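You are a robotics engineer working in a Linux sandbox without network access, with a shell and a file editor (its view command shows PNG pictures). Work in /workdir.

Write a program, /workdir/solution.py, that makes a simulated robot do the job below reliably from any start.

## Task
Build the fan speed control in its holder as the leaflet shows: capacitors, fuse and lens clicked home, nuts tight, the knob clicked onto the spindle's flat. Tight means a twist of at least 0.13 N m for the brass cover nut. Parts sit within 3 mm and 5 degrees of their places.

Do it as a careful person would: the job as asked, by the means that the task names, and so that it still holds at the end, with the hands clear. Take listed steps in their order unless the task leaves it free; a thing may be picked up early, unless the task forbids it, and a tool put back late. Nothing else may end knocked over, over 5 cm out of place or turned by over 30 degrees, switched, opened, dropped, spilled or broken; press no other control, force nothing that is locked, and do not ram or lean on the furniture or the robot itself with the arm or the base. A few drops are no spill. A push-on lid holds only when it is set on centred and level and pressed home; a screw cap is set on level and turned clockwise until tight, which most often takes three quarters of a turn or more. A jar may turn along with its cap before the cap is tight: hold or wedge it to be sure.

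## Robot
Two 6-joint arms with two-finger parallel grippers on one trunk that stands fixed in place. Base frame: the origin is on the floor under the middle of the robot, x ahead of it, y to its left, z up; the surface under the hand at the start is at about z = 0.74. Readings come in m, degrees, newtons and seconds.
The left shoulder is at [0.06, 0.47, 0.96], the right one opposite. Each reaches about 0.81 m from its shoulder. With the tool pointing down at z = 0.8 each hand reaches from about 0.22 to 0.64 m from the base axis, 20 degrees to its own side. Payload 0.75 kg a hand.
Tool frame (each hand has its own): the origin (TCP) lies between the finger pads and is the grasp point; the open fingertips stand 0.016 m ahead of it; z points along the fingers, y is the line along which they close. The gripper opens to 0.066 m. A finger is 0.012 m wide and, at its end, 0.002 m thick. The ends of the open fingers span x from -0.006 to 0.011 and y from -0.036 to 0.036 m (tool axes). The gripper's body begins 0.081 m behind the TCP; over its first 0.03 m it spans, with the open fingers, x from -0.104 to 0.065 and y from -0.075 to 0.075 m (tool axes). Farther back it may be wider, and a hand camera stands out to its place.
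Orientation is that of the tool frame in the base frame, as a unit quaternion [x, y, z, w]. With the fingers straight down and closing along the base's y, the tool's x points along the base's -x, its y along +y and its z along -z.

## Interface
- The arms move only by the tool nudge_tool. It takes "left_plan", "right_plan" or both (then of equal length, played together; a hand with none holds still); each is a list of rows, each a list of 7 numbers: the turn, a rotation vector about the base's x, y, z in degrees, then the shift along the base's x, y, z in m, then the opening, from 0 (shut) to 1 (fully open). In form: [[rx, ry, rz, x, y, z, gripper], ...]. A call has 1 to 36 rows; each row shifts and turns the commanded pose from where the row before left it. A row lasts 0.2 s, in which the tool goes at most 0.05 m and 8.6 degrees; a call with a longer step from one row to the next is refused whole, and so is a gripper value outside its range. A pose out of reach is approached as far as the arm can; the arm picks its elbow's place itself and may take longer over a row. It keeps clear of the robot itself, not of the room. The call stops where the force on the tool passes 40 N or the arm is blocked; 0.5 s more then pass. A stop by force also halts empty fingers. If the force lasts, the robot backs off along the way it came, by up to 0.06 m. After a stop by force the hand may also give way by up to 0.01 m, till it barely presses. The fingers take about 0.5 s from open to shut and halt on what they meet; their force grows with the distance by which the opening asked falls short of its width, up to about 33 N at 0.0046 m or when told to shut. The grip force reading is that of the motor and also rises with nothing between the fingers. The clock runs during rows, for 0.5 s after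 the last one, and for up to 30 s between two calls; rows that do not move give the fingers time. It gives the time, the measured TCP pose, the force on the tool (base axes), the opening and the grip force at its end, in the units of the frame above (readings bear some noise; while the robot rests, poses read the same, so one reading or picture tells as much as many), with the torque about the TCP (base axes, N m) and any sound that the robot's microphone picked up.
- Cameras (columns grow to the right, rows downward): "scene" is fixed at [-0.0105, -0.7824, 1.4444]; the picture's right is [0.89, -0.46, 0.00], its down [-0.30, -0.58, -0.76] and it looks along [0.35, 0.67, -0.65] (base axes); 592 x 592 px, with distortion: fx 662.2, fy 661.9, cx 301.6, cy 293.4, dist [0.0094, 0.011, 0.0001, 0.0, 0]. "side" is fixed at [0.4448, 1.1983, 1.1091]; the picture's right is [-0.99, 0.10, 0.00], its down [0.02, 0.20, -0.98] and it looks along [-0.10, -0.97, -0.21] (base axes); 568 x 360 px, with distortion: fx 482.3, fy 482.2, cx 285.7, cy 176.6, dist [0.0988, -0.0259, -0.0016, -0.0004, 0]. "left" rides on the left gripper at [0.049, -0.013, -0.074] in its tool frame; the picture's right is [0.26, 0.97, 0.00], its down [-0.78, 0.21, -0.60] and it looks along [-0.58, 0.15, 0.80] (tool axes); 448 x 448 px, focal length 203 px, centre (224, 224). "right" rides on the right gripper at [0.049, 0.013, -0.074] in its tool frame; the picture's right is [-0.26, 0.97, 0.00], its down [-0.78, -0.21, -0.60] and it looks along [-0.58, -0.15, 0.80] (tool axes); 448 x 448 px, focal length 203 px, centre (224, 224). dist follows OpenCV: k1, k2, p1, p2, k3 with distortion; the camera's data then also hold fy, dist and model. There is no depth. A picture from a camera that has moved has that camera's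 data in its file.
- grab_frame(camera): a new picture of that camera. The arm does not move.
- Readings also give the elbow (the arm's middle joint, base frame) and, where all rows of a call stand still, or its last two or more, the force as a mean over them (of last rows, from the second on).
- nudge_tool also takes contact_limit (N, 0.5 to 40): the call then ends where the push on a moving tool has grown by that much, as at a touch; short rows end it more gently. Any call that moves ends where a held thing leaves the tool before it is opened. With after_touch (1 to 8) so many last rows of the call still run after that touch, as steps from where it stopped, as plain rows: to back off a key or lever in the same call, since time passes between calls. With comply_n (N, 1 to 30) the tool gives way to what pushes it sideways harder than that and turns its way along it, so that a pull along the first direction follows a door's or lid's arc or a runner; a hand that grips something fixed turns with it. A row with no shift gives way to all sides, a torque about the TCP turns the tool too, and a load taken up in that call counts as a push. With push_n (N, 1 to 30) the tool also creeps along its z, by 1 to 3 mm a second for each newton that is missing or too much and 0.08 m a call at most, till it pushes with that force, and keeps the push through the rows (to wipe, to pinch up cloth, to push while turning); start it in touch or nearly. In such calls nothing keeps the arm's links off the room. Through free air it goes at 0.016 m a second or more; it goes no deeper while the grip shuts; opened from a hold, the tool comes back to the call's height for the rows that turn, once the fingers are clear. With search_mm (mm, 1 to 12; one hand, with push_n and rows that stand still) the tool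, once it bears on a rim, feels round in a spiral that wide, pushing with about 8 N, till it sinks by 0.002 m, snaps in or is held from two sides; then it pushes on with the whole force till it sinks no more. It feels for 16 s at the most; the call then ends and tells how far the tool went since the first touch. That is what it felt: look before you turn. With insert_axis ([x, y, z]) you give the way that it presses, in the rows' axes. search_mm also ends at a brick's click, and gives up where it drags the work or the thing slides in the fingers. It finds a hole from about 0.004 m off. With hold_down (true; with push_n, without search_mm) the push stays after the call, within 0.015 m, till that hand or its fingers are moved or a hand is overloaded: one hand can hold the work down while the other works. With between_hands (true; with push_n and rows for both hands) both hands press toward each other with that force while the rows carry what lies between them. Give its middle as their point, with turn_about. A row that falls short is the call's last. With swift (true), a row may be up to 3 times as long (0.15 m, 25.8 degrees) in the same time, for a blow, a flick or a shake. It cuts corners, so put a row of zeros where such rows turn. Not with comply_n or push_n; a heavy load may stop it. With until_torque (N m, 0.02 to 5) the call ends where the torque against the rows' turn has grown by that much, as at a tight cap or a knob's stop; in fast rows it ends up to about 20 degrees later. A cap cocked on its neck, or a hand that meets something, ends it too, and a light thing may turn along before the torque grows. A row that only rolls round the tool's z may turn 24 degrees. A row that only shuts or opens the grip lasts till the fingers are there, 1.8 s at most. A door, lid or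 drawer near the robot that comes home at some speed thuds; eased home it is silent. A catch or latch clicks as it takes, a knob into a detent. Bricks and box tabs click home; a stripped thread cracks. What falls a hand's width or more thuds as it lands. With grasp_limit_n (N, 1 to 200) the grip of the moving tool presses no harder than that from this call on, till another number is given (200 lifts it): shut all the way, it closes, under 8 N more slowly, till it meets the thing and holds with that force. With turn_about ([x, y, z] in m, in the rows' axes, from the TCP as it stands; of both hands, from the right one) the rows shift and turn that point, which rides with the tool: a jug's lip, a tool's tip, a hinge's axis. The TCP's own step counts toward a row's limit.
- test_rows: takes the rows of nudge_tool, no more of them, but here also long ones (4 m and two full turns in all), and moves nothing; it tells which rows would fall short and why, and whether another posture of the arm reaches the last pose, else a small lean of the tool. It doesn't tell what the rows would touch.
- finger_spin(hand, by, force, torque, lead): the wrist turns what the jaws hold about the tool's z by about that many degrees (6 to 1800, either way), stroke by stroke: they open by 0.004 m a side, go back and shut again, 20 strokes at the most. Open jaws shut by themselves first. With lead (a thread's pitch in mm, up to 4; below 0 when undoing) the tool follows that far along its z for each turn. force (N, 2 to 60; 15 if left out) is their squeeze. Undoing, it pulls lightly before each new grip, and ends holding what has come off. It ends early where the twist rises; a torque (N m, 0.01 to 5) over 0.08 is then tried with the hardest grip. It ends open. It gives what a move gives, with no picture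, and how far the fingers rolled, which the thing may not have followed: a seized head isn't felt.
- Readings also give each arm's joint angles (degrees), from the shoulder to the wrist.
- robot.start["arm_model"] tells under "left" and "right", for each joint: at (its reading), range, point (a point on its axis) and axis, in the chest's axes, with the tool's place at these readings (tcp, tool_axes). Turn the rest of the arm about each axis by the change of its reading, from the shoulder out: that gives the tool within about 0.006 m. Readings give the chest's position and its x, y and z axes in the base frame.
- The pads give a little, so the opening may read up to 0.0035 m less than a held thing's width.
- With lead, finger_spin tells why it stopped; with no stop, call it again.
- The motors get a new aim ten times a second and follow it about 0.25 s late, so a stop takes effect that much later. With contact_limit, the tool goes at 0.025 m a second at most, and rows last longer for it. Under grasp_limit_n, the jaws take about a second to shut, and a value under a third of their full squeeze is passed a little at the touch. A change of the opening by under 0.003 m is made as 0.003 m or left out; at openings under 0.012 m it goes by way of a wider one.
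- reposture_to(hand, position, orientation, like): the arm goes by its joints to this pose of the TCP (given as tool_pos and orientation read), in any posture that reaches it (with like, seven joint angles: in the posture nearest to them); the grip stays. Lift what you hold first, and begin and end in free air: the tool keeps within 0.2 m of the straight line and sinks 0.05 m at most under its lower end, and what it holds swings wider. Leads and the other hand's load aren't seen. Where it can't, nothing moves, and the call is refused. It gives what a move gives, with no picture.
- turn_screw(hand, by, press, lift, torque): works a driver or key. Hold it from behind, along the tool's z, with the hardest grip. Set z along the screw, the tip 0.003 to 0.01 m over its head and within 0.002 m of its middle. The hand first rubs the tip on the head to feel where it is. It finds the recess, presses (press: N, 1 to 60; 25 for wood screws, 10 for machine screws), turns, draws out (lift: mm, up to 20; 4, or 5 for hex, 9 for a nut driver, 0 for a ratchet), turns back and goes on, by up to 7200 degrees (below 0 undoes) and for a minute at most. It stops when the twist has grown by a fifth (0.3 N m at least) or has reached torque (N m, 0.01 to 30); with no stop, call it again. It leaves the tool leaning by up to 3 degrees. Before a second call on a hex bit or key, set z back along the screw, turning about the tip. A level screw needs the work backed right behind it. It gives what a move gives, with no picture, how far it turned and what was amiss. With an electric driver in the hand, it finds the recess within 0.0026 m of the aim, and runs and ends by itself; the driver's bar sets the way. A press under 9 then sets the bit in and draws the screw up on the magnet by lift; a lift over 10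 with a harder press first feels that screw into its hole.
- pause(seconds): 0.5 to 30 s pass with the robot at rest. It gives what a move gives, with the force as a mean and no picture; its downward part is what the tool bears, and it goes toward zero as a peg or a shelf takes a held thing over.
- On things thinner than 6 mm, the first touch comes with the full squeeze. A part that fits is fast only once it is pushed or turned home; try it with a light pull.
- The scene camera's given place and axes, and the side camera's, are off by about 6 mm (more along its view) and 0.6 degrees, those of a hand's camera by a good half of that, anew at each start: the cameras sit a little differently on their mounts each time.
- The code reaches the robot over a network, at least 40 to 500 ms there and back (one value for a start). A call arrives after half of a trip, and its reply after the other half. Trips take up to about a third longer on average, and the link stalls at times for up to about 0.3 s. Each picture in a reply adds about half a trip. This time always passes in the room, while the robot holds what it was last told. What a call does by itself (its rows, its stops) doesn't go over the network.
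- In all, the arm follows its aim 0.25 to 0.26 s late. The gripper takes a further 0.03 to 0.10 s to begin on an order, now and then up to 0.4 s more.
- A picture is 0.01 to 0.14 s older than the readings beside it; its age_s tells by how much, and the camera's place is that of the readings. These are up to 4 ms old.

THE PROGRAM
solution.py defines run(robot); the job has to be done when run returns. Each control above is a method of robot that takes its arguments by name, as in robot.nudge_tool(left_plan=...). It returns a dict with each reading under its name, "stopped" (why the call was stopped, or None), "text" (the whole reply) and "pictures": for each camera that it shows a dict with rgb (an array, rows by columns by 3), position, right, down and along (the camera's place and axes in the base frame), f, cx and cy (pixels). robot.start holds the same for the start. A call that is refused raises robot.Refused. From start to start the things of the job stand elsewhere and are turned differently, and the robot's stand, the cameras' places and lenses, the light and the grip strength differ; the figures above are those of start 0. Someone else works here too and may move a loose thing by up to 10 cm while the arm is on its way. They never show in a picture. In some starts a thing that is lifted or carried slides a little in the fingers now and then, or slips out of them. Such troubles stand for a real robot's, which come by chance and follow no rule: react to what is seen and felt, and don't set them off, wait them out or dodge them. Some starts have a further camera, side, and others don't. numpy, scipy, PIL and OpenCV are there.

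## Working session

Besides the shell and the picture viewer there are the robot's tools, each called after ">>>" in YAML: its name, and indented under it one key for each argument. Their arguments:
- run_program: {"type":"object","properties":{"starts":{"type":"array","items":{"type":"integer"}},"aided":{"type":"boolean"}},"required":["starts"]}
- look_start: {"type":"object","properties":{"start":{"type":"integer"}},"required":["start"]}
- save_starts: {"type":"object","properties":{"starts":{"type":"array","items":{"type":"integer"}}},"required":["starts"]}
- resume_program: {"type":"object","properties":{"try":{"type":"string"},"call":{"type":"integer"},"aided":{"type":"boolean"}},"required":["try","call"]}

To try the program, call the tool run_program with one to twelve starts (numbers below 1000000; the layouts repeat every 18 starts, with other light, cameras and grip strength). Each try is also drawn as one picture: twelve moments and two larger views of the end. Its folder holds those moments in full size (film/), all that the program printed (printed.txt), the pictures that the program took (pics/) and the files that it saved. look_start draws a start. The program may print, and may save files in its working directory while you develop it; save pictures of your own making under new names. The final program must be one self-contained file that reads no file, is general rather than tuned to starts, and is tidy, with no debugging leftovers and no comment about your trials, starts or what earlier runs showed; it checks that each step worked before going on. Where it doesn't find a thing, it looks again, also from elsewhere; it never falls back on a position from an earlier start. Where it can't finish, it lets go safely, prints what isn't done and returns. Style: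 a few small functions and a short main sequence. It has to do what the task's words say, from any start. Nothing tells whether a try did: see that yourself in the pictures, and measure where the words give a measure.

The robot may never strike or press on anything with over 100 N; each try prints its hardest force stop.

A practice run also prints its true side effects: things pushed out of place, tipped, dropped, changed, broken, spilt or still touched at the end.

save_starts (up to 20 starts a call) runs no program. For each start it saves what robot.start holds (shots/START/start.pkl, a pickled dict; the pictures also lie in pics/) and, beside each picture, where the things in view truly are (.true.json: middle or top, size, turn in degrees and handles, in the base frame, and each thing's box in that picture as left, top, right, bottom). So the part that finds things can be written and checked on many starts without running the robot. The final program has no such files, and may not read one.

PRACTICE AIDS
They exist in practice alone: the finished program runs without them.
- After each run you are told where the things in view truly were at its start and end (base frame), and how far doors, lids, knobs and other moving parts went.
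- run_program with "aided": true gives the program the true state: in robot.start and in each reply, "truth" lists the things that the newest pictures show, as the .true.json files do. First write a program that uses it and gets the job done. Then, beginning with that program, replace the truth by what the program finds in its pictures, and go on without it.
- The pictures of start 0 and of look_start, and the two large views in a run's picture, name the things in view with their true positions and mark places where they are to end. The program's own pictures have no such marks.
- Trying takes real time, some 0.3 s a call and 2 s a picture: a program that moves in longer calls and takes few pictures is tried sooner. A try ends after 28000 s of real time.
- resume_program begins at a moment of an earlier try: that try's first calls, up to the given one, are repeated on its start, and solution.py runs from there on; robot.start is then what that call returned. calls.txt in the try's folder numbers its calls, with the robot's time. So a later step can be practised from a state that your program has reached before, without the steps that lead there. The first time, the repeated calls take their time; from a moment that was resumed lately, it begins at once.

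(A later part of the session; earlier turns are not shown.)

```bash
cd /workdir && ls && wc -l src/*.py && cat src/geo.py src/kin.py
```

```text
ba0.py
bb.py
d2.py
dv.py
fb.py
fb2.py
kc.py
kin0.py
pics
runs
shots
solution.py
src
start0
tl.py
tmp
x_arm.py
x_base.py
   51 src/geo.py
   49 src/kin.py
   40 src/models.py
   71 src/solid.py
  135 src/vision.py
  346 total
import numpy as np
import cv2
from scipy.spatial import ConvexHull
from scipy.spatial.transform import Rotation

MM = 0.001
X, Y, Z = np.eye(3)


# ---------------------------------------------------------------- poses (4 x 4, single or stacked)

def unit(v):
    return v / np.maximum(np.linalg.norm(v, axis=-1, keepdims=True), 1e-12)


def pose(rotation=np.eye(3), position=np.zeros(3)):
    rotation, position = np.asarray(rotation, float), np.asarray(position, float)
    out = np.zeros(np.broadcast_shapes(rotation.shape[:-2], position.shape[:-1]) + (4, 4))
    out[..., :3, :3], out[..., :3, 3], out[..., 3, 3] = rotation, position, 1
    return out


def shift(position):
    return pose(position=position)


def turn(axis, degrees):
    vector = np.radians(np.asarray(degrees, float))[..., None] * axis
    return pose(Rotation.from_rotvec(vector.reshape(-1, 3)).as_matrix().reshape(vector.shape + (3,)))


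def inverse(T):
    back = np.swapaxes(T[..., :3, :3], -1, -2)
    return pose(back, -(back @ T[..., :3, 3:])[..., 0])


def apply(T, points):
    return points @ np.swapaxes(T[..., :3, :3], -1, -2) + (T[:3, 3] if T.ndim == 2 else T[..., None, :3, 3])


def nudged(T, step):
    """T shifted by step[:3] and turned about its own origin by the rotation vector step[3:]."""
    return pose(Rotation.from_rotvec(step[3:]).as_matrix() @ T[:3, :3], T[:3, 3] + step[:3])


def step_between(A, B):
    return np.r_[B[:3, 3] - A[:3, 3], Rotation.from_matrix(B[:3, :3] @ A[:3, :3].T).as_rotvec()]


def cross_matrix(v):
    return np.cross(np.eye(3), np.asarray(v)[..., None, :])


# ---------------------------------------------------------------- arm kinematics

UPPER_ARM, FOREARM, HAND = np.array([0.0595, 0, 0.3]), 0.3, 0.1997
JOINT_AXES = (Z, Y, Y, Z, Y, Z)
JOINT_LOW = np.array([-170, -100, 22, -165, 12, -168.])
JOINT_HIGH = np.array([170, 68, 165, 165, 120, 168.])


def chain(shoulder, q):
    """Frames of the six joints and of the tool at joint angles q (degrees)."""
    links = (shoulder, 0 * Z, UPPER_ARM, FOREARM * Z, 0 * Z, 0 * Z)
    T, frames = np.eye(4), []
    for k in range(6):
        T = T @ shift(links[k]) @ turn(JOINT_AXES[k], q[..., k])
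        frames.append(T)
    return frames + [T @ shift(HAND * Z)]


def jacobian(shoulder, q):
    """Shift and turn of the tool for each radian of each joint."""
    frames = chain(shoulder, q)
    axes = np.array([F[:3, :3] @ a for F, a in zip(frames, JOINT_AXES)])
    levers = frames[6][:3, 3] - np.array([F[:3, 3] for F in frames[:6]])
    return np.c_[np.cross(axes, levers), axes].T


def joints_for(shoulder, T):
    """Joint angles (elbow up, wrist bent down) that give the tool poses T."""
    wrist = T[..., :3, 3] - HAND * T[..., :3, 2] - shoulder
    span, upper = np.linalg.norm(wrist, axis=-1), np.linalg.norm(UPPER_ARM)
    bend = np.arccos(np.clip((span ** 2 - upper ** 2 - FOREARM ** 2) / (2 * upper * FOREARM), -1, 1))
    crank = np.arctan2(UPPER_ARM[0], UPPER_ARM[2])
    lean = np.arccos(wrist[..., 2] / span) - np.arctan2(FOREARM * np.sin(bend), upper + FOREARM * np.cos(bend))
    q0, q1, q2 = np.degrees([np.arctan2(wrist[..., 1], wrist[..., 0]), lean - crank, bend + crank])
    R = inverse(turn(Z, q0) @ turn(Y, q1 + q2)) @ T
    q3, q4, q5 = np.degrees([np.arctan2(R[..., 1, 2], R[..., 0, 2]), np.arccos(np.clip(R[..., 2, 2], -1, 1)),
                             np.arctan2(R[..., 2, 1], -R[..., 2, 0])])
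    return np.stack([q0, q1, q2, q3, q4, q5], -1)


def joint_margin(q):
    return np.minimum(q - JOINT_LOW, JOINT_HIGH - q).min(-1)


def hand_pose(position, heading=0., tilt=0., flip=0.):
    """Tool pose whose fingers point down, tilted toward the heading; flip 180 puts the camera on top."""
    return shift(position) @ turn(Z, heading) @ turn(Y, 180 - np.asarray(tilt, float)) @ turn(Z, flip)
```

```bash
cd /workdir && cat src/solid.py src/vision.py src/models.py
```

```text
# ---------------------------------------------------------------- shapes made of convex solids (given in mm)

class Solid:
    """A convex solid with one paint, its face planes and points along its edges."""

    def __init__(self, corners, paint, spacing=1.5):
        corners = np.asarray(corners, float) * MM
        hull = ConvexHull(corners)
        self.paint, self.corners = paint, corners[hull.vertices]
        self.planes, face = np.unique(hull.equations.round(9), axis=0, return_inverse=True)
        self.middle = (corners.min(0) + corners.max(0)) / 2
        self.radius = np.linalg.norm(corners - self.middle, axis=1).max()
        rows = []
        for i, k in np.argwhere(face[hull.neighbors] > face[:, None]):
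            a, b = corners[np.delete(hull.simplices[i], k)]
            length = np.linalg.norm(b - a)
            count = max(1, round(length / (spacing * MM)))
            normals = self.planes[[face[i], face[hull.neighbors[i, k]]], :3].ravel()
            rows += [np.r_[a + (b - a) * (n + .5) / count, (b - a) / count, normals]
                     for n in range(count) if length > .2 * MM]
        self.edges = np.reshape(rows, (-1, 4, 3))


def block(x, y, z, paint, spacing=1.5):
    return Solid([(a, b, c) for a in x for b in y for c in z], paint, spacing)


def lathe(profile, paint, at=(0, 0), sides=24):
    """A solid of revolution about z from (radius, height) pairs."""
    angles = np.arange(sides) * 2 * np.pi / sides
    ring = np.c_[np.cos(angles), np.sin(angles)] * (1 + 3.3 / sides ** 2)
    return Solid([(*(point * r + at), z) for r, z in profile for point in ring], paint)


def rod(radius, z, paint, at=(0, 0), sides=24):
    return lathe([(radius, z[0]), (radius, z[1])], paint, at, sides)


class Shape:
    def __init__(self, solids):
        self.solids = solids
        self.edges = np.concatenate([s.edges for s in solids])
        self.owner = np.concatenate([np.full(len(s.edges), k) for k, s in enumerate(solids)])
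        self.corners = np.concatenate([s.corners for s in solids])
        self.middles = np.array([s.middle for s in solids])
        self.radii = np.array([s.radius for s in solids])

    def outline(self, eye):
        """Mask of the edge points that show as an edge from the point eye."""
        point, _, one, two = self.edges.transpose(1, 0, 2)
        faces_one, faces_two = ((eye - point) * one).sum(1) > 0, ((eye - point) * two).sum(1) > 0
        return (faces_one != faces_two) | (faces_one & ((one * two).sum(1) < .8))


def cast(scene, eye, rays):
    """Distance to, and paint of, the first thing that each ray meets in a list of (shape, pose)."""
    depth, paint = np.full(len(rays), np.inf), np.full(len(rays), -1)
    for shape, T in scene:
        origin, ways = (eye - T[:3, 3]) @ T[:3, :3], rays @ T[:3, :3]
        offset = shape.middles - origin
        near = (offset ** 2).sum(1) - np.maximum(ways @ offset.T, 0) ** 2 < shape.radii ** 2
        for k in np.flatnonzero(near.any(0)):
            solid, index = shape.solids[k], np.flatnonzero(near[:, k])
            slope = ways[index] @ solid.planes[:, :3].T + 1e-15
            t = -(solid.planes[:, :3] @ origin + solid.planes[:, 3]) / slope
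            enter, leave = np.where(slope < 0, t, 0).max(1), np.where(slope > 0, t, np.inf).min(1)
            hit = (enter < leave) & (enter < depth[index])
            depth[index[hit]], paint[index[hit]] = enter[hit], solid.paint
    return depth, paint


# ---------------------------------------------------------------- pictures

(TABLE, WOOD, BROWN, BOARD, RED, YELLOW, BLUE, WHITE, BRASS, STEEL, BLACK, CREAM, FINGER) = range(13)
# paint: colour (log red/green, log green/blue), its least and greatest share, its spread, and the
# darkest and lightest log brightness beside the table's
PAINTS = {TABLE: ((-.21, .09), .85, 1.25, .04, -1.1, .5), WOOD: ((.17, .23), .85, 1.35, .04, -.8, .6),
          BROWN: ((.15, .01), .6, 1.7, .05, -1.2, -.1), BOARD: ((-.51, .22), .65, 1.3, .08, -1.1, .3),
          RED: ((.78, .05), .45, 1.7, .14, -1., .7), YELLOW: ((.16, .85), .5, 1.6, .12, -.7, .7),
          BLUE: ((-.46, -.5), .35, 1.6, .12, -1.1, .6), WHITE: ((.02, .04), 0, 1.5, .05, -.25, 1.),
          BRASS: ((.22, .62), .6, 1.8, .12, -1.2, .7), STEEL: ((.04, .04), 0, 1.5, .07, -1.3, 1.),
          BLACK: ((.01, -.01), 0, 1.5, .06, -3., -.6), CREAM: ((.05, .15), .7, 1.6, .04, -.4, .8),
          FINGER: ((.01, 0), 0, 1.5, .07, -3., -.3)}
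PAIRS = np.array([[1., -1, 0], [0, 1, -1]]).T


class View:
    """A hand camera's picture, with the camera's pose and the things that may hide others in it."""

    def __init__(self, picture, camera, table_colour):
        self.rgb = picture['rgb'].astype(np.float32)
        self.focal, self.centre = picture['f'], np.array([picture['cx'], picture['cy']]) - .5
        self.camera, self.hiders, self.maps = camera, [], {}
        logs = np.log(cv2.GaussianBlur(self.rgb, (0, 0), .7) + 12)
        colour = np.dstack([logs @ PAIRS, logs.max(2)]).astype(np.float32)
        self.table_colour = table_colour
        for tolerance in (.09, .05):
            table = np.linalg.norm(colour[..., :2] - self.table_colour[:2], axis=2) < tolerance
            if table.mean() > .03:
                self.table_colour = np.r_[np.median(colour[table, :2], 0), np.percentile(colour[table, 2], 65)]
        self.colour = colour - (self.table_colour - [*PAINTS[TABLE][0], 0]).astype(np.float32)

    def project(self, points):
        local = (points - self.camera[:3, 3]) @ self.camera[:3, :3]
        return local[..., :2] / np.maximum(local[..., 2:], 1e-3) * self.focal + self.centre

    def rays(self, pixels):
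        return unit(np.c_[(pixels - self.centre) / self.focal, np.ones(len(pixels))]) @ self.camera[:3, :3].T

    def inside(self, pixels, border=3):
        return (np.abs(pixels - self.centre) < self.centre - border).all(-1)

    def likeness(self, paint):
        """How much each pixel looks like the paint, from 0 to 1."""
        if paint not in self.maps:
            hue, least, most, spread, darkest, lightest = PAINTS[paint]
            hue, light = np.float32(hue), self.colour[..., 2]
            share = np.clip(self.colour[..., :2] @ hue / (hue @ hue), least, most)
            off = ((self.colour[..., :2] - share[..., None] * hue) ** 2).sum(2) / spread ** 2
            self.maps[paint] = np.exp(-.5 * (off + ((light - light.clip(darkest, lightest)) / .15) ** 2))
        return self.maps[paint]


def sample(image, pixels):
    pixels = pixels.astype(np.float32)
    return cv2.remap(image, pixels[..., 0], pixels[..., 1], cv2.INTER_LINEAR, borderMode=cv2.BORDER_REPLICATE)


def seen_edges(view, shape, T):
    """The shape's edge points in sight: place, pixel, tangent in pixels and the paints on both sides."""
    eye = view.camera[:3, 3]
    edges = shape.edges[shape.outline(apply(inverse(T), eye))]
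    points = apply(T, edges[:, 0])
    pixels = view.project(points)
    keep = view.inside(pixels)
    points, pixels = points[keep], pixels[keep]
    tangents = view.project(points + edges[keep, 1] @ T[:3, :3].T) - pixels
    across = 1.2 * unit(tangents) @ [[0, 1], [-1, 0]]
    rays = view.rays(np.concatenate([pixels, pixels - across, pixels + across]))
    own_depth, own_paint = (a.reshape(3, -1) for a in cast([(shape, T)], eye, rays))
    depth, paint = (a.reshape(3, -1) for a in cast(view.hiders, eye, rays))
    distance = np.linalg.norm(points - eye, axis=1)
    keep = (own_depth[0] > distance - .3 * MM) & (depth.min(0) > distance - .5 * MM) & (paint != FINGER).all(0)
    paints = np.where(own_depth < depth, own_paint, paint)[1:]
    return points[keep], pixels[keep], tangents[keep], paints[:, keep]


def edge_candidates(view, pixels, tangents, paints, reach):
    """For each edge point the three likeliest offsets of the edge in the picture, with their scores."""
    along = unit(tangents)[:, None]
    steps = np.arange(-np.ceil(reach) - 2, np.ceil(reach) + 2.1, .5)
    lines = pixels[:, None] + steps[:, None] * (along @ [[0, 1], [-1, 0]])
    profile = sum(sample(view.rgb, lines + k * along) for k in (-.8, 0, .8)) / 3
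    change = np.linalg.norm(profile[:, 5:-1] - profile[:, 1:-5] + profile[:, 4:-2] - profile[:, 2:-4], axis=2)
    change /= np.sqrt(profile[:, 3:-3].mean(2) + 20)
    looks = np.zeros(paints.shape + steps.shape)
    for paint in np.unique(paints[paints >= 0]):
        rows = (paints == paint).any(0)
        like = sample(view.likeness(paint), lines[rows])
        for side in (0, 1):
            mine, theirs = paints[side, rows, None], paints[1 - side, rows, None]
            looks[side, rows] += (mine == paint) * like + ((mine < 0) & (theirs == paint)) * (1 - .8 * like)
    before, peak, after = change[:, :-2], change[:, 1:-1], change[:, 2:]
    score = ((peak >= before) & (peak > after)) * peak ** 2 / (peak ** 2 + 9)
    score = score * (.25 + .75 * looks[0, :, :-8]) * (.25 + .75 * looks[1, :, 8:])
    offset = steps[4:-4] + .25 * (before - after) / np.minimum(before - 2 * peak + after, -1e-6)
    best = np.argsort(-score, axis=1)[:, :3]
    return np.take_along_axis(offset, best, 1), np.take_along_axis(score, best, 1)


def edge_terms(view, shape, T, reach):
    """How each edge point moves across itself with the pose, where it may lie, and its weight."""
    points, pixels, tangents, paints = seen_edges(view, shape, T)
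    if len(points) == 0:
        return np.zeros((0, 6)), np.zeros((0, 3)), np.zeros((0, 3)), np.zeros(0)
    across = unit(tangents) @ [[0, 1], [-1, 0]]
    slope = np.stack([((view.project(points + 1e-6 * e) - pixels) * across).sum(1) for e in np.eye(3)], 1) * 1e6
    slope = np.c_[slope, np.cross(points - T[:3, 3], slope)]
    weight = np.minimum(np.linalg.norm(tangents, axis=1) / 3, 1)
    return (slope, *edge_candidates(view, pixels, tangents, paints, reach), weight)


def spread(shifts, turns, frame=np.eye(4)):
    """Information matrix of a pose that is known to so many mm and degrees along the frame's axes."""
    sigma = np.r_[np.ones(3) * shifts * MM, np.radians(np.ones(3) * turns)]
    axes = np.kron(np.eye(2), frame[:3, :3])
    return axes @ np.diag(sigma ** -2.) @ axes.T


def refine(views, shape, T, prior, reaches=(5, 3, 2, 1.5), centre=None):
    """Fit the pose to the edges in the views. Gives the pose, its information and the share of edges found."""
    centre = T if centre is None else centre
    for reach in reaches:
        terms = [edge_terms(view, shape, T, reach) for view in views]
        slope, offset, score, weight = (np.concatenate(part) for part in zip(*terms))
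        step, pull = np.zeros(6), prior @ step_between(T, centre)
        for sigma in np.geomspace(reach / 1.5, max(reach / 4, .45), 5):
            belief = score * np.exp(-.5 * ((offset - (slope @ step)[:, None]) / sigma) ** 2)
            belief /= belief.sum(1, keepdims=True) + .08
            found = weight * belief.sum(1)
            information = slope.T @ (slope * found[:, None])
            step = np.linalg.solve(information + prior, slope.T @ (weight * (belief * offset).sum(1)) + pull)
        T = nudged(T, step)
    return T, information, found.sum() / (weight.sum() + 2)


# ---------------------------------------------------------------- the hand, the base and the parts

def finger_shape(side, margin=0.):
    m = margin
    blade = [(x, y, 15.5 + m) for x in (8.25 + m, -1.4 - m) for y in (.1 - m, 2.5 + m)]
    blade += [(19 + m, 4.6 - m, -35), (19 + m, 23 + m, -35), (-24.4 - m, 6.3 - m, -50), (-24.4 - m, 25 + m, -50)]
    knuckle = [(x, y, z) for y in (5 - m, 30 + m) for x, z in
               ((18, -34), (28 + m, -46), (29 + m, -55), (22, -81), (-20, -81), (-26 - m, -55), (-23, -50))]
    return Shape([Solid(np.multiply(corners, (1, side, 1)), FINGER) for corners in (blade, knuckle)])


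def pad(x, y, half_x, half_y, paint):
    return block((x - half_x, x + half_x), (y - half_y, y + half_y), (-.1, .04), paint)


def base_shape():
    solids = [block((-54.8, 54.8), (-84.7, 84.7), (-7, 0), BROWN, 2.5), block((-43.5, 45), (7.1, 81.1), (-.1, .02), BOARD),
              pad(28.5, 42, 8.2, 18.2, BLUE), pad(0, 42, 7.2, 16.2, YELLOW), pad(-28.5, 42, 6.7, 14.2, RED),
              pad(0, 71, 17.5, 7.1, WHITE), rod(6.4, (0, 10), BRASS, (0, -38)), rod(2.25, (0, 7), STEEL, (-18.7, -38), 12)]
    for side in (-1, 1):
        sockets = ((28.5, 42 + 12 * side), (0, 42 + 10 * side), (-28.5, 42 + 8 * side), (11 * side, 71))
        solids += [rod(4.05, (0, 7), BRASS, at, 16) for at in sockets]
        solids += [rod(2.15, (0, 36.5), STEEL, (43.6 * side, 8), 12),
                   lathe([(2.45, 36.5), (2.45, 48.5), (1.5, 50.5)], STEEL, (43.6 * side, 8), 12)]
    return Shape(solids)


def holder_shape():
    solids = [block((-67.5, 67.5), (-97.8, 97.8), (-17, -7), WOOD, 2.5)]
    for side in (-1, 1):
        solids += [block((55.5 * side, 67.5 * side), (-44.7, 44.7), (-7, -2.2), WOOD, 2.5),
                   block((-29.7, 29.7), (85.5 * side, 97.8 * side), (-7, -2.2), WOOD, 2.5)]
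    return Shape(solids)


FINGERS = [finger_shape(side) for side in (-1, 1)]
FINGER_MASKS = [finger_shape(side, 1.) for side in (-1, 1)]
BASE, HOLDER = base_shape(), holder_shape()
```

```bash
cd /workdir && cat x_arm.py tl.py d2.py; cat solution.py
```

```text
import pickle,time
np.set_printoptions(suppress=True, linewidth=200,precision=3)
LOG=[]
class XArm:
    def __init__(s,robot,h):
        s.robot,s.h=robot,h
        s.S=np.array(robot.start['arm_model'][h]['point'][1])+[0,0,0.96]
        s.read(robot.start); s.C=s.T.copy(); s.g=1
    def read(s,r):
        s.r=r; s.T=pose(Rotation.from_quat(r[s.h+'_orientation']).as_matrix(),r[s.h+'_tool_pos'])
        s.qr=np.array(r[s.h+'_joint angles'])[[0,1,3,4,5,6]]*([-1,1,1,-1,1,-1] if s.h=='left' else 1)
        s.F=np.array(r[s.h+'_force']); s.M=np.array(r[s.h+'_torque']); s.w=r[s.h+'_gripper_width']
    def anchor(s,T):
        r=s.robot.reposture_to(hand=s.h,position=list(T[:3,3]),orientation=list(Rotation.from_matrix(T[:3,:3]).as_quat()))
        s.read(r); s.C=T.copy(); s.log('anchor'); return r
    def log(s,tag):
        LOG.append(dict(kind='move',tag=tag,h=s.h,C=s.C,T=s.T,q=s.qr,qc=joints_for(s.S,s.C),F=s.F,M=s.M,w=s.w,stopped=s.r['stopped'],t=s.r['clock']))
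    def path(s,poses,tag='',**kw):
        for k in range(0,len(poses),36):
            rows=[]
            for T in poses[k:k+36]:
                d=step_between(s.C,T); rows.append([*np.degrees(d[3:]),*d[:3],s.g]); s.C=T
            r=s.robot.nudge_tool(**{s.h+'_plan':rows},**kw); s.read(r); s.log(tag)
            if r['stopped']: print('STOP',tag,r['stopped'])
        return r
    def goq(s,q,tag='',**kw):
        q0=joints_for(s.S,s.C); n=1
        while True:
            Ts=chain(s.S,np.linspace(q0,q,n+1))[6]
            d=np.array([step_between(a,b) for a,b in zip(Ts,Ts[1:])])
            if np.linalg.norm(d[:,:3],axis=1).max()<0.045 and np.degrees(np.linalg.norm(d[:,3:],axis=1).max())<8.3 and np.abs(q-q0).max()/n<12: break
            n+=1
        return s.path(list(Ts[1:]),tag,**kw)
    def go(s,T,tag='',**kw): return s.goq(joints_for(s.S,T),tag,**kw)
    def snap(s,tag='',cam=None):
        r=s.robot.grab_frame(camera=cam or s.h); pic=r['pictures'][cam or s.h]
        LOG.append(dict(kind='pic',tag=tag,h=s.h,pic=pic,T=s.T,C=s.C,q=s.qr,qc=joints_for(s.S,s.C),w=s.w,F=s.F,truth=r.get('truth')))
        return pic
def dump(): pickle.dump(LOG,open('log.pkl','wb'))
def thing(r,name):
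    tr=r['truth']; tr=tr['things'] if isinstance(tr,dict) else tr
    return [t for t in tr if name in t['name']]
import pickle,cv2,numpy as np,glob
np.set_printoptions(suppress=True,linewidth=200,precision=4)
def load(run): return pickle.load(open(glob.glob(f'/workdir/runs/{run}*/log.pkl')[0],'rb'))
def pics(run,tag=None): return [e for e in load(run) if e['kind']=='pic' and (tag is None or e['tag']==tag)]
def grid(ims,n,fn='/workdir/tmp/a.png'):
    h=max(i.shape[0] for i in ims); w=max(i.shape[1] for i in ims)
    ims=[np.pad(i,((0,h-i.shape[0]),(0,w-i.shape[1]),(0,0))) for i in ims]
    while len(ims)%n: ims.append(np.zeros_like(ims[0]))
    cv2.imwrite(fn,np.vstack([np.hstack(ims[k:k+n]) for k in range(0,len(ims),n)])[...,::-1])
def up(im,s): return cv2.resize(im,None,fx=s,fy=s,interpolation=cv2.INTER_CUBIC)
def gam(im,g=0.7): return (255*(im/255.)**g).astype(np.uint8)
for f in ('geo','kin','solid','vision','models'): exec(open('/workdir/src/%s.py'%f).read())
from tl import *
def campose(pic):
    u,_,v=np.linalg.svd(np.array([pic[a] for a in('right','down','along')]).T); return pose(u@v,pic['position'])
def mount(h):
    s=1 if h=='right' else -1
    u,_,v=np.linalg.svd([[-.256*s,-.776,-.5765],[.9667,-.2055*s,-.1525*s],[0,-.596,.803]]); return pose(u@v,[.049,.013*s,-.074])
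def fingers(T,w,FF=FINGER_MASKS): return [(FF[0],T@shift(-Y*w/2)),(FF[1],T@shift(Y*w/2))]
TC=np.array([-.11,.25,4.9])
def ov(view,scene,box=None,s=3,g=.7):
    x0,y0,x1,y1=box or (0,0,448,448)
    im=up(gam(view.rgb[y0:y1,x0:x1].astype(np.uint8),g),s).copy()
    for sh,T in scene:
        for a in seen_edges(view,sh,T)[1]: cv2.circle(im,tuple(np.round(((a-[x0,y0]+.5)*s-.5)*16).astype(int)),11,(255,0,255),-1,cv2.LINE_AA,4)
    return im
def fitmount(e):
    v=View(e['pic'],mount(e['h']),TC); w=e['w']
    sh=Shape([Solid(F.solids[0].corners/MM+[0,sg*w/2/MM,0],FINGER) for F,sg in zip(FINGERS,(-1,1))])
    T,_,q=refine([v],sh,np.eye(4),spread(5,.25),(14,10,6,4,2,1.5))
    return inverse(T)@mount(e['h']),q
import numpy as np
import cv2
from scipy.spatial import ConvexHull
from scipy.spatial.transform import Rotation

MM = 0.001
X, Y, Z = np.eye(3)


# ---------------------------------------------------------------- poses (4 x 4, single or stacked)

def unit(v):
    return v / np.maximum(np.linalg.norm(v, axis=-1, keepdims=True), 1e-12)


def pose(rotation=np.eye(3), position=np.zeros(3)):
    rotation, position = np.asarray(rotation, float), np.asarray(position, float)
    out = np.zeros(np.broadcast_shapes(rotation.shape[:-2], position.shape[:-1]) + (4, 4))
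    out[..., :3, :3], out[..., :3, 3], out[..., 3, 3] = rotation, position, 1
    return out


def shift(position):
    return pose(position=position)


def turn(axis, degrees):
    vector = np.radians(np.asarray(degrees, float))[..., None] * axis
    return pose(Rotation.from_rotvec(vector.reshape(-1, 3)).as_matrix().reshape(vector.shape + (3,)))


def inverse(T):
    back = np.swapaxes(T[..., :3, :3], -1, -2)
    return pose(back, -(back @ T[..., :3, 3:])[..., 0])


def apply(T, points):
    return points @ np.swapaxes(T[..., :3, :3], -1, -2) + (T[:3, 3] if T.ndim == 2 else T[..., None, :3, 3])


def nudged(T, step):
    """T shifted by step[:3] and turned about its own origin by the rotation vector step[3:]."""
    return pose(Rotation.from_rotvec(step[3:]).as_matrix() @ T[:3, :3], T[:3, 3] + step[:3])


def step_between(A, B):
    return np.r_[B[:3, 3] - A[:3, 3], Rotation.from_matrix(B[:3, :3] @ A[:3, :3].T).as_rotvec()]


def cross_matrix(v):
    return np.cross(np.eye(3), np.asarray(v)[..., None, :])


# ---------------------------------------------------------------- arm kinematics

UPPER_ARM, FOREARM, HAND = np.array([0.0595, 0, 0.3]), 0.3, 0.1997
JOINT_AXES = (Z, Y, Y, Z, Y, Z)
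JOINT_LOW = np.array([-170, -100, 22, -165, 12, -168.])
JOINT_HIGH = np.array([170, 68, 165, 165, 120, 168.])


def chain(shoulder, q):
    """Frames of the six joints and of the tool at joint angles q (degrees)."""
    links = (shoulder, 0 * Z, UPPER_ARM, FOREARM * Z, 0 * Z, 0 * Z)
    T, frames = np.eye(4), []
    for k in range(6):
        T = T @ shift(links[k]) @ turn(JOINT_AXES[k], q[..., k])
        frames.append(T)
    return frames + [T @ shift(HAND * Z)]


def jacobian(shoulder, q):
    """Shift and turn of the tool for each radian of each joint."""
    frames = chain(shoulder, q)
    axes = np.array([F[:3, :3] @ a for F, a in zip(frames, JOINT_AXES)])
    levers = frames[6][:3, 3] - np.array([F[:3, 3] for F in frames[:6]])
    return np.c_[np.cross(axes, levers), axes].T


def joints_for(shoulder, T):
    """Joint angles (elbow up, wrist bent down) that give the tool poses T."""
    wrist = T[..., :3, 3] - HAND * T[..., :3, 2] - shoulder
    span, upper = np.linalg.norm(wrist, axis=-1), np.linalg.norm(UPPER_ARM)
    bend = np.arccos(np.clip((span ** 2 - upper ** 2 - FOREARM ** 2) / (2 * upper * FOREARM), -1, 1))
    crank = np.arctan2(UPPER_ARM[0], UPPER_ARM[2])
    lean = np.arccos(wrist[..., 2] / span) - np.arctan2(FOREARM * np.sin(bend), upper + FOREARM * np.cos(bend))
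    q0, q1, q2 = np.degrees([np.arctan2(wrist[..., 1], wrist[..., 0]), lean - crank, bend + crank])
    R = inverse(turn(Z, q0) @ turn(Y, q1 + q2)) @ T
    q3, q4, q5 = np.degrees([np.arctan2(R[..., 1, 2], R[..., 0, 2]), np.arccos(np.clip(R[..., 2, 2], -1, 1)),
                             np.arctan2(R[..., 2, 1], -R[..., 2, 0])])
    return np.stack([q0, q1, q2, q3, q4, q5], -1)


def joint_margin(q):
    return np.minimum(q - JOINT_LOW, JOINT_HIGH - q).min(-1)


def hand_pose(position, heading=0., tilt=0., flip=0.):
    """Tool pose whose fingers point down, tilted toward the heading; flip 180 puts the camera on top."""
    return shift(position) @ turn(Z, heading) @ turn(Y, 180 - np.asarray(tilt, float)) @ turn(Z, flip)
import pickle,time
np.set_printoptions(suppress=True, linewidth=200,precision=3)
LOG=[]
class XArm:
    def __init__(s,robot,h):
        s.robot,s.h=robot,h
        s.S=np.array(robot.start['arm_model'][h]['point'][1])+[0,0,0.96]
        s.read(robot.start); s.C=s.T.copy(); s.g=1
    def read(s,r):
        s.r=r; s.T=pose(Rotation.from_quat(r[s.h+'_orientation']).as_matrix(),r[s.h+'_tool_pos'])
        s.qr=np.array(r[s.h+'_joint angles'])[[0,1,3,4,5,6]]*([-1,1,1,-1,1,-1] if s.h=='left' else 1)
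        s.F=np.array(r[s.h+'_force']); s.M=np.array(r[s.h+'_torque']); s.w=r[s.h+'_gripper_width']
    def anchor(s,T):
        r=s.robot.reposture_to(hand=s.h,position=list(T[:3,3]),orientation=list(Rotation.from_matrix(T[:3,:3]).as_quat()))
        s.read(r); s.C=T.copy(); s.log('anchor'); return r
    def log(s,tag):
        LOG.append(dict(kind='move',tag=tag,h=s.h,C=s.C,T=s.T,q=s.qr,qc=joints_for(s.S,s.C),F=s.F,M=s.M,w=s.w,stopped=s.r['stopped'],t=s.r['clock']))
    def path(s,poses,tag='',**kw):
        for k in range(0,len(poses),36):
            rows=[]
            for T in poses[k:k+36]:
                d=step_between(s.C,T); rows.append([*np.degrees(d[3:]),*d[:3],s.g]); s.C=T
            r=s.robot.nudge_tool(**{s.h+'_plan':rows},**kw); s.read(r); s.log(tag)
            if r['stopped']: print('STOP',tag,r['stopped'])
        return r
    def goq(s,q,tag='',**kw):
        q0=joints_for(s.S,s.C); n=1
        while True:
            Ts=chain(s.S,np.linspace(q0,q,n+1))[6]
            d=np.array([step_between(a,b) for a,b in zip(Ts,Ts[1:])])
            if np.linalg.norm(d[:,:3],axis=1).max()<0.045 and np.degrees(np.linalg.norm(d[:,3:],axis=1).max())<8.3 and np.abs(q-q0).max()/n<12: break
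            n+=1
        return s.path(list(Ts[1:]),tag,**kw)
    def go(s,T,tag='',**kw): return s.goq(joints_for(s.S,T),tag,**kw)
    def snap(s,tag='',cam=None):
        r=s.robot.grab_frame(camera=cam or s.h); pic=r['pictures'][cam or s.h]
        LOG.append(dict(kind='pic',tag=tag,h=s.h,pic=pic,T=s.T,C=s.C,q=s.qr,qc=joints_for(s.S,s.C),w=s.w,F=s.F,truth=r.get('truth')))
        return pic
def dump(): pickle.dump(LOG,open('log.pkl','wb'))
def thing(r,name):
    tr=r['truth']; tr=tr['things'] if isinstance(tr,dict) else tr
    return [t for t in tr if name in t['name']]
def run(robot):
    t0=time.time()
    B=np.array(thing(robot.start,'control base')[0]['centre']); B[2]=0.76
    L,R=XArm(robot,'left'),XArm(robot,'right')
    park={'left':hand_pose([0.33,0.45,0.98]),'right':hand_pose([0.33,-0.45,0.98])}
    for A in (L,R):
        print(A.h,'init',A.qr,joints_for(A.S,A.T))
        r=A.anchor(park[A.h]); print(r['stopped'],A.qr,joints_for(A.S,A.C))
    rng=np.random.default_rng(1)
    for A in (R,L):
        sg=1 if A.h=='right' else -1
        for g in (1,0.7,0.4,0.2,0):
            A.g=g; A.path([A.C]*4); A.snap('finger')
        A.g=0.5
        n=0
        while n<22:
            flip=180*(n>=14)
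            T=hand_pose(B+[rng.uniform(-.07,0),rng.uniform(-.05,.05),rng.uniform(.085,.11)],sg*rng.uniform(-15,75),rng.uniform(10,40) if not flip else rng.uniform(30,50),flip)
            q=joints_for(A.S,T)
            if joint_margin(q)<0: continue
            if n==14:
                A.go(hand_pose(B+[-.12,-sg*.1,.2],sg*30,20)); A.go(hand_pose(B+[-.12,-sg*.1,.2],sg*30,20,180))
            n+=1; A.g=1
            A.goq(q); A.snap('base')
            if n in (3,18):
                for j in range(6):
                    for d in (3,-3,-3,3):
                        q=q.copy(); q[j]+=d*(0.6 if j==1 else 1); A.goq(q,'fric%d'%j)
                        if d==3 or (j in (0,3,5)): A.snap('base')
        A.go(hand_pose(B+[-.12,-sg*.1,.2],sg*30,20,180)); A.go(hand_pose(B+[-.12,-sg*.1,.2],sg*30,20))
        A.go(park[A.h])
    # each hand seen by the other
    L.go(hand_pose([0.33,0.12,0.97],-90,55)); 
    for yaw in (0,45,90,135,180):
        R.go(hand_pose([0.33,-0.12,0.93],yaw,0)); 
        LOG.append(dict(kind='other',T=R.T,w=R.w)); L.snap('hand')
    dump(); print('real',time.time()-t0)
```

View /workdir/start0/pics/000_scene.png

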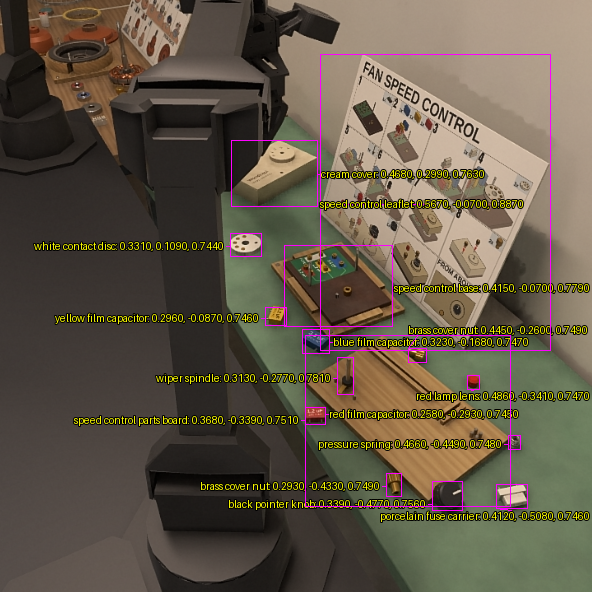

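```bash
cd /workdir && cat kc.py; cat bb.py; cat shots/0/pics/000_scene.true.json | head -c 3500; ls runs runs/004_start0 | head -30
```

```text
from d2 import *
import time
BH=Shape(BASE.solids+HOLDER.solids)
OUT={}
for run,B in (('005_start0',(.415,-.07)),('005_start5',(.465,-.07)),('005_start9',(.565,.08)),('005_start13',(.565,-.02))):
  TB=shift([*B,.757])
  for h in ('right','left'):
    Mt,q=fitmount([e for e in pics(run,'finger') if e['h']==h][0]); print(run,h,step_between(mount(h),Mt)*[1e3,1e3,1e3,57,57,57],q)
    rows=[]; t0=time.time()
    for e in pics(run,'base'):
        if e['h']!=h: continue
        cam=e['T']@Mt; v=View(e['pic'],cam,TC); v.hiders=fingers(e['T'],e['w'])
        # coarse: shift in the picture
        uv=np.mgrid[0:448:4,0:448:4].reshape(2,-1).T; d,p=cast([(BH,TB)]+v.hiders,cam[:3,3],v.rays(uv)); p=p.reshape(112,112).T
        sc=0
        for k in (WOOD,BROWN,BOARD,RED,YELLOW,BLUE):
            m=cv2.resize(v.likeness(k),(112,112),interpolation=cv2.INTER_AREA)
            sc=sc+cv2.matchTemplate(np.pad(m,10),(p==k).astype(np.float32),cv2.TM_CCORR)*(1 if k in(WOOD,BROWN) else 3)
        dy,dx=(np.array(np.unravel_index(sc.argmax(),sc.shape))-10)*4
        c=v.project(TB[:3,3]+[0,.03,0]); a,b=v.rays(np.array([c,c+[dx,dy]])); 
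        T0=shift(cam[:3,3])@pose(Rotation.from_rotvec(np.cross(a,b)).as_matrix())@shift(-cam[:3,3])@TB
        T,I,q=refine([v],BH,T0,spread(10,4),(12,9,6,4,3,2,1.5,1.5))
        true=TB@inverse(T)@cam@inverse(Mt); d=step_between(e['T'],true)
        rows.append(dict(T=e['T'],true=true,q=e['q'],qc=e['qc'],I=I,qual=q,cam=true@Mt,pic=e['pic']))
    OUT[run,h]=(Mt,TB,rows); print(time.time()-t0,np.round([r['qual'] for r in rows],2))
pickle.dump(OUT,open('tmp/kc.pkl','wb'))
for r in OUT['005_start13','right'][2]: print(r['q'],(step_between(r['T'],r['true'])*[1e3,1e3,1e3,57.3,57.3,57.3]).round(2),round(r['qual'],2))
from dv import *
G=dict(px0=-45,px1=45,py0=7,py1=83,cx=29,cy=42.5,pm=1.5,fy=72.5,fpx=18.5,fpy=8,sr=4.3,sh=7,sb=12.5,sy=10.5,sre=8.5,sf=11.5,by=-39,br=7,bh=9,bi=3.3,kx=-18.5,kr=2.2,kh=6,tx=45,ty=8,tr=2.3,tr2=3,tz=40,th=50,pz=-10,hx=68,hy=98,hz=-20,fx0=56,fl=45,fz=-2,ey0=86,el=30,bx=55,bw=85)
def spec(g):
    globals().update(g)
    S=[('b',(-bx,bx),(-bw,bw),(pz,0),BROWN),('b',(px0,px1),(py0,py1),(-.1,.02),BOARD)]
    for x,w,t,s,p in((cx,17,7,sb,BLUE),(0,15,6,sy,YELLOW),(-cx,13,5.5,sre,RED)):
        S.append(('b',(x-t-pm,x+t+pm),(cy-w-pm,cy+w+pm),(-.1,.04),p))
        for k in(-1,1): S.append(('r',(x-sr,x+sr),(cy+k*s-sr,cy+k*s+sr),(0,sh),BRASS))
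    S.append(('b',(-fpx,fpx),(fy-fpy,fy+fpy),(-.1,.04),WHITE))
    for k in(-1,1):
        S.append(('r',(k*sf-sr,k*sf+sr),(fy-sr,fy+sr),(0,sh),BRASS))
        S.append(('r',(k*tx-tr,k*tx+tr),(ty-tr,ty+tr),(0,tz),STEEL))
        S.append(('r',(k*tx-tr2,k*tx+tr2),(ty-tr2,ty+tr2),(tz,th),STEEL))
        S.append(('b',sorted((k*fx0,k*hx)),(-fl,fl),(pz,fz),WOOD)); S.append(('b',(-el,el),sorted((k*ey0,k*hy)),(pz,fz),WOOD))
    S+=[('r',(-br,br),(by-br,by+br),(0,bh),BRASS),('r',(-bi,bi),(by-bi,by+bi),(bh-1,bh+.03),BLACK),('r',(kx-kr,kx+kr),(by-kr,by+kr),(0,kh),STEEL),('b',(-hx,hx),(-hy,hy),(hz,pz),WOOD)]
    return S
def build(S): return Shape([block(x,y,z,p) if k=='b' else rod((x[1]-x[0])/2,z,p,(np.mean(x),np.mean(y))) for k,x,y,z,p in S])
def bundle(G,spec,views,fixed,sched=(4,3,3,2,2,1.5,1.5),prior=3.):
    names=[n for n in G if n not in fixed]; G=dict(G)
    for R in sched:
        S=spec(G); sh=build(S); B=np.array([s[1:4] for s in S],float)
        dB=np.array([np.array([s[1:4] for s in spec({**G,n:G[n]+1})],float)-B for n in names])
        H=np.eye(len(names))/prior**2*.1; b=np.zeros(len(names)); rs=[]
        for v in views:
            v['cam'],(idx,P,uv,n,r,w)=fitcam(v['rgb'],v['cam'],sh,others=v['occ'],sched=(R,))
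            cam=v['cam']; o=sh.owner[idx]; u=(P/MM-B[o,:,0])/(B[o,:,1]-B[o,:,0]); uv=proj(cam,P)[0]
            D=np.array([((proj(cam,P+e*1e-5)[0]-uv)*n).sum(1)/1e-5*MM for e in np.eye(3)]).T
            Jg=((dB[...,0][:,o]*(1-u)+dB[...,1][:,o]*u)*D).sum(2).T
            Jc=np.array([((proj(nudged(cam,e*1e-5),P)[0]-uv)*n).sum(1)/1e-5 for e in np.eye(6)]).T
            w=w/(1+(r/(R/3))**2); Jg=Jg-Jc@np.linalg.solve(Jc.T@(Jc*w[:,None]),Jc.T@(Jg*w[:,None]))
            H+=Jg.T@(Jg*w[:,None]); b+=Jg.T@(w*r); rs.append(np.median(np.abs(r[w>.1])))
        d=np.linalg.solve(H,b)
        for n,x in zip(names,d): G[n]+=x
    print(np.round(rs,2)); print({n:round(float(v),2) for n,v in G.items()}); return G
if __name__=='__main__':
    P=pics('004','base')[-6:]
    cams=[orth(pose(R,t*MM)) for R,t in pickle.load(open('tmp/cams0.pkl','rb'))]
    Mt=nudged(mount('right'),np.r_[-5.7*MM,1.1*MM,4.4*MM,0,0,0])
    views=[dict(rgb=e['pic']['rgb'],cam=c,occ=lambda c:fingers(c@inverse(Mt),.0659)) for e,c in zip(P,cams)]
    G=bundle(G,spec,views,('bx','bw','pz','hz'),sched=(5,4,3,3,2,2,1.5,1.5,1.5))
    pickle.dump((G,[v['cam'] for v in views]),open('tmp/g1.pkl','wb'))
    sh=build(spec(G))
    grid([overlay(v['rgb'],v['cam'],[(sh,np.eye(4))]+fingers(v['cam']@inverse(Mt),.0659,F0),(0,0,448,340),2) for v in views[:4]],2)
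{"time_s": 0.0, "things": [{"name": "white contact disc", "centre": [0.331, 0.109, 0.744], "size": [0.056, 0.053, 0.009], "yaw": 63.0, "tilt": 0, "foot_top_z": [0.74, 0.749], "box": [230, 233, 261, 256]}, {"name": "wiper spindle", "centre": [0.313, -0.277, 0.781], "size": [0.016, 0.03, 0.059], "yaw": 120.0, "tilt": 0, "foot_top_z": [0.752, 0.811], "box": [337, 357, 353, 394]}, {"name": "pressure spring", "centre": [0.466, -0.449, 0.748], "size": [0.013, 0.013, 0.016], "yaw": -44.0, "tilt": 0, "foot_top_z": [0.74, 0.756], "box": [508, 435, 520, 449]}, {"name": "cream cover", "centre": [0.468, 0.299, 0.763], "size": [0.17, 0.11, 0.047], "yaw": 19.0, "tilt": 0, "foot_top_z": [0.74, 0.787], "box": [231, 140, 317, 206]}, {"name": "red film capacitor", "centre": [0.258, -0.293, 0.745], "size": [0.026, 0.011, 0.024], "yaw": 155.0, "tilt": 90, "foot_top_z": [0.74, 0.751], "box": [305, 407, 325, 424]}, {"name": "yellow film capacitor", "centre": [0.296, -0.087, 0.746], "size": [0.03, 0.012, 0.027], "yaw": 49.0, "tilt": 90, "foot_top_z": [0.74, 0.752], "box": [265, 307, 286, 325]}, {"name": "blue film capacitor", "centre": [0.323, -0.168, 0.747], "size": [0.034, 0.014, 0.03], "yaw": 113.0, "tilt": 90, "foot_top_z": [0.74, 0.754], "box": [302, 329, 329, 353]}, {"name": "porcelain fuse carrier", "centre": [0.412, -0.508, 0.746], "size": [0.013, 0.034, 0.027], "yaw": -106.0, "tilt": 90, "foot_top_z": [0.74, 0.753], "box": [496, 484, 527, 508]}, {"name": "brass cover nut", "centre": [0.293, -0.433, 0.749], "size": [0.018, 0.018, 0.024], "yaw": -112.0, "tilt": 90, "foot_top_z": [0.74, 0.758], "box": [386, 473, 401, 496]}, {"name": "brass cover nut", "centre": [0.445, -0.26, 0.749], "size": [0.018, 0.018, 0.024], "yaw": 38.0, "tilt": 90, "foot_top_z": [0.738, 0.76], "box": [408, 348, 426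, 362]}, {"name": "red lamp lens", "centre": [0.486, -0.341, 0.747], "size": [0.016, 0.016, 0.014], "yaw": -94.0, "tilt": 0, "foot_top_z": [0.74, 0.754], "box": [467, 375, 479, 389]}, {"name": "black pointer knob", "centre": [0.339, -0.477, 0.756], "size": [0.032, 0.032, 0.018], "yaw": -93.0, "tilt": 33, "foot_top_z": [0.738, 0.774], "box": [432, 481, 462, 510]}, {"name": "speed control base", "centre": [0.415, -0.07, 0.779], "size": [0.17, 0.11, 0.059], "yaw": -90.0, "tilt": 0, "foot_top_z": [0.75, 0.809], "box": [284, 245, 392, 326]}, {"name": "speed control leaflet", "centre": [0.567, -0.07, 0.887], "size": [0.42, 0.121, 0.295], "yaw": -88.0, "tilt": 0, "foot_top_z": [0.74, 1.035], "box": [320, 54, 550, 350]}, {"name": "speed control parts board", "centre": [0.368, -0.339, 0.751], "size": [0.24, 0.15, 0.022], "yaw": -80.0, "tilt": 0, "foot_top_z": [0.74, 0.762], "box": [305, 335, 510, 506]}]}runs:
002_start13
003_start0
004_start0
005_start0
005_start13
005_start5
005_start9

runs/004_start0:
calls.txt
film
film.png
log.pkl
pics
printed.txt
solution.py
```

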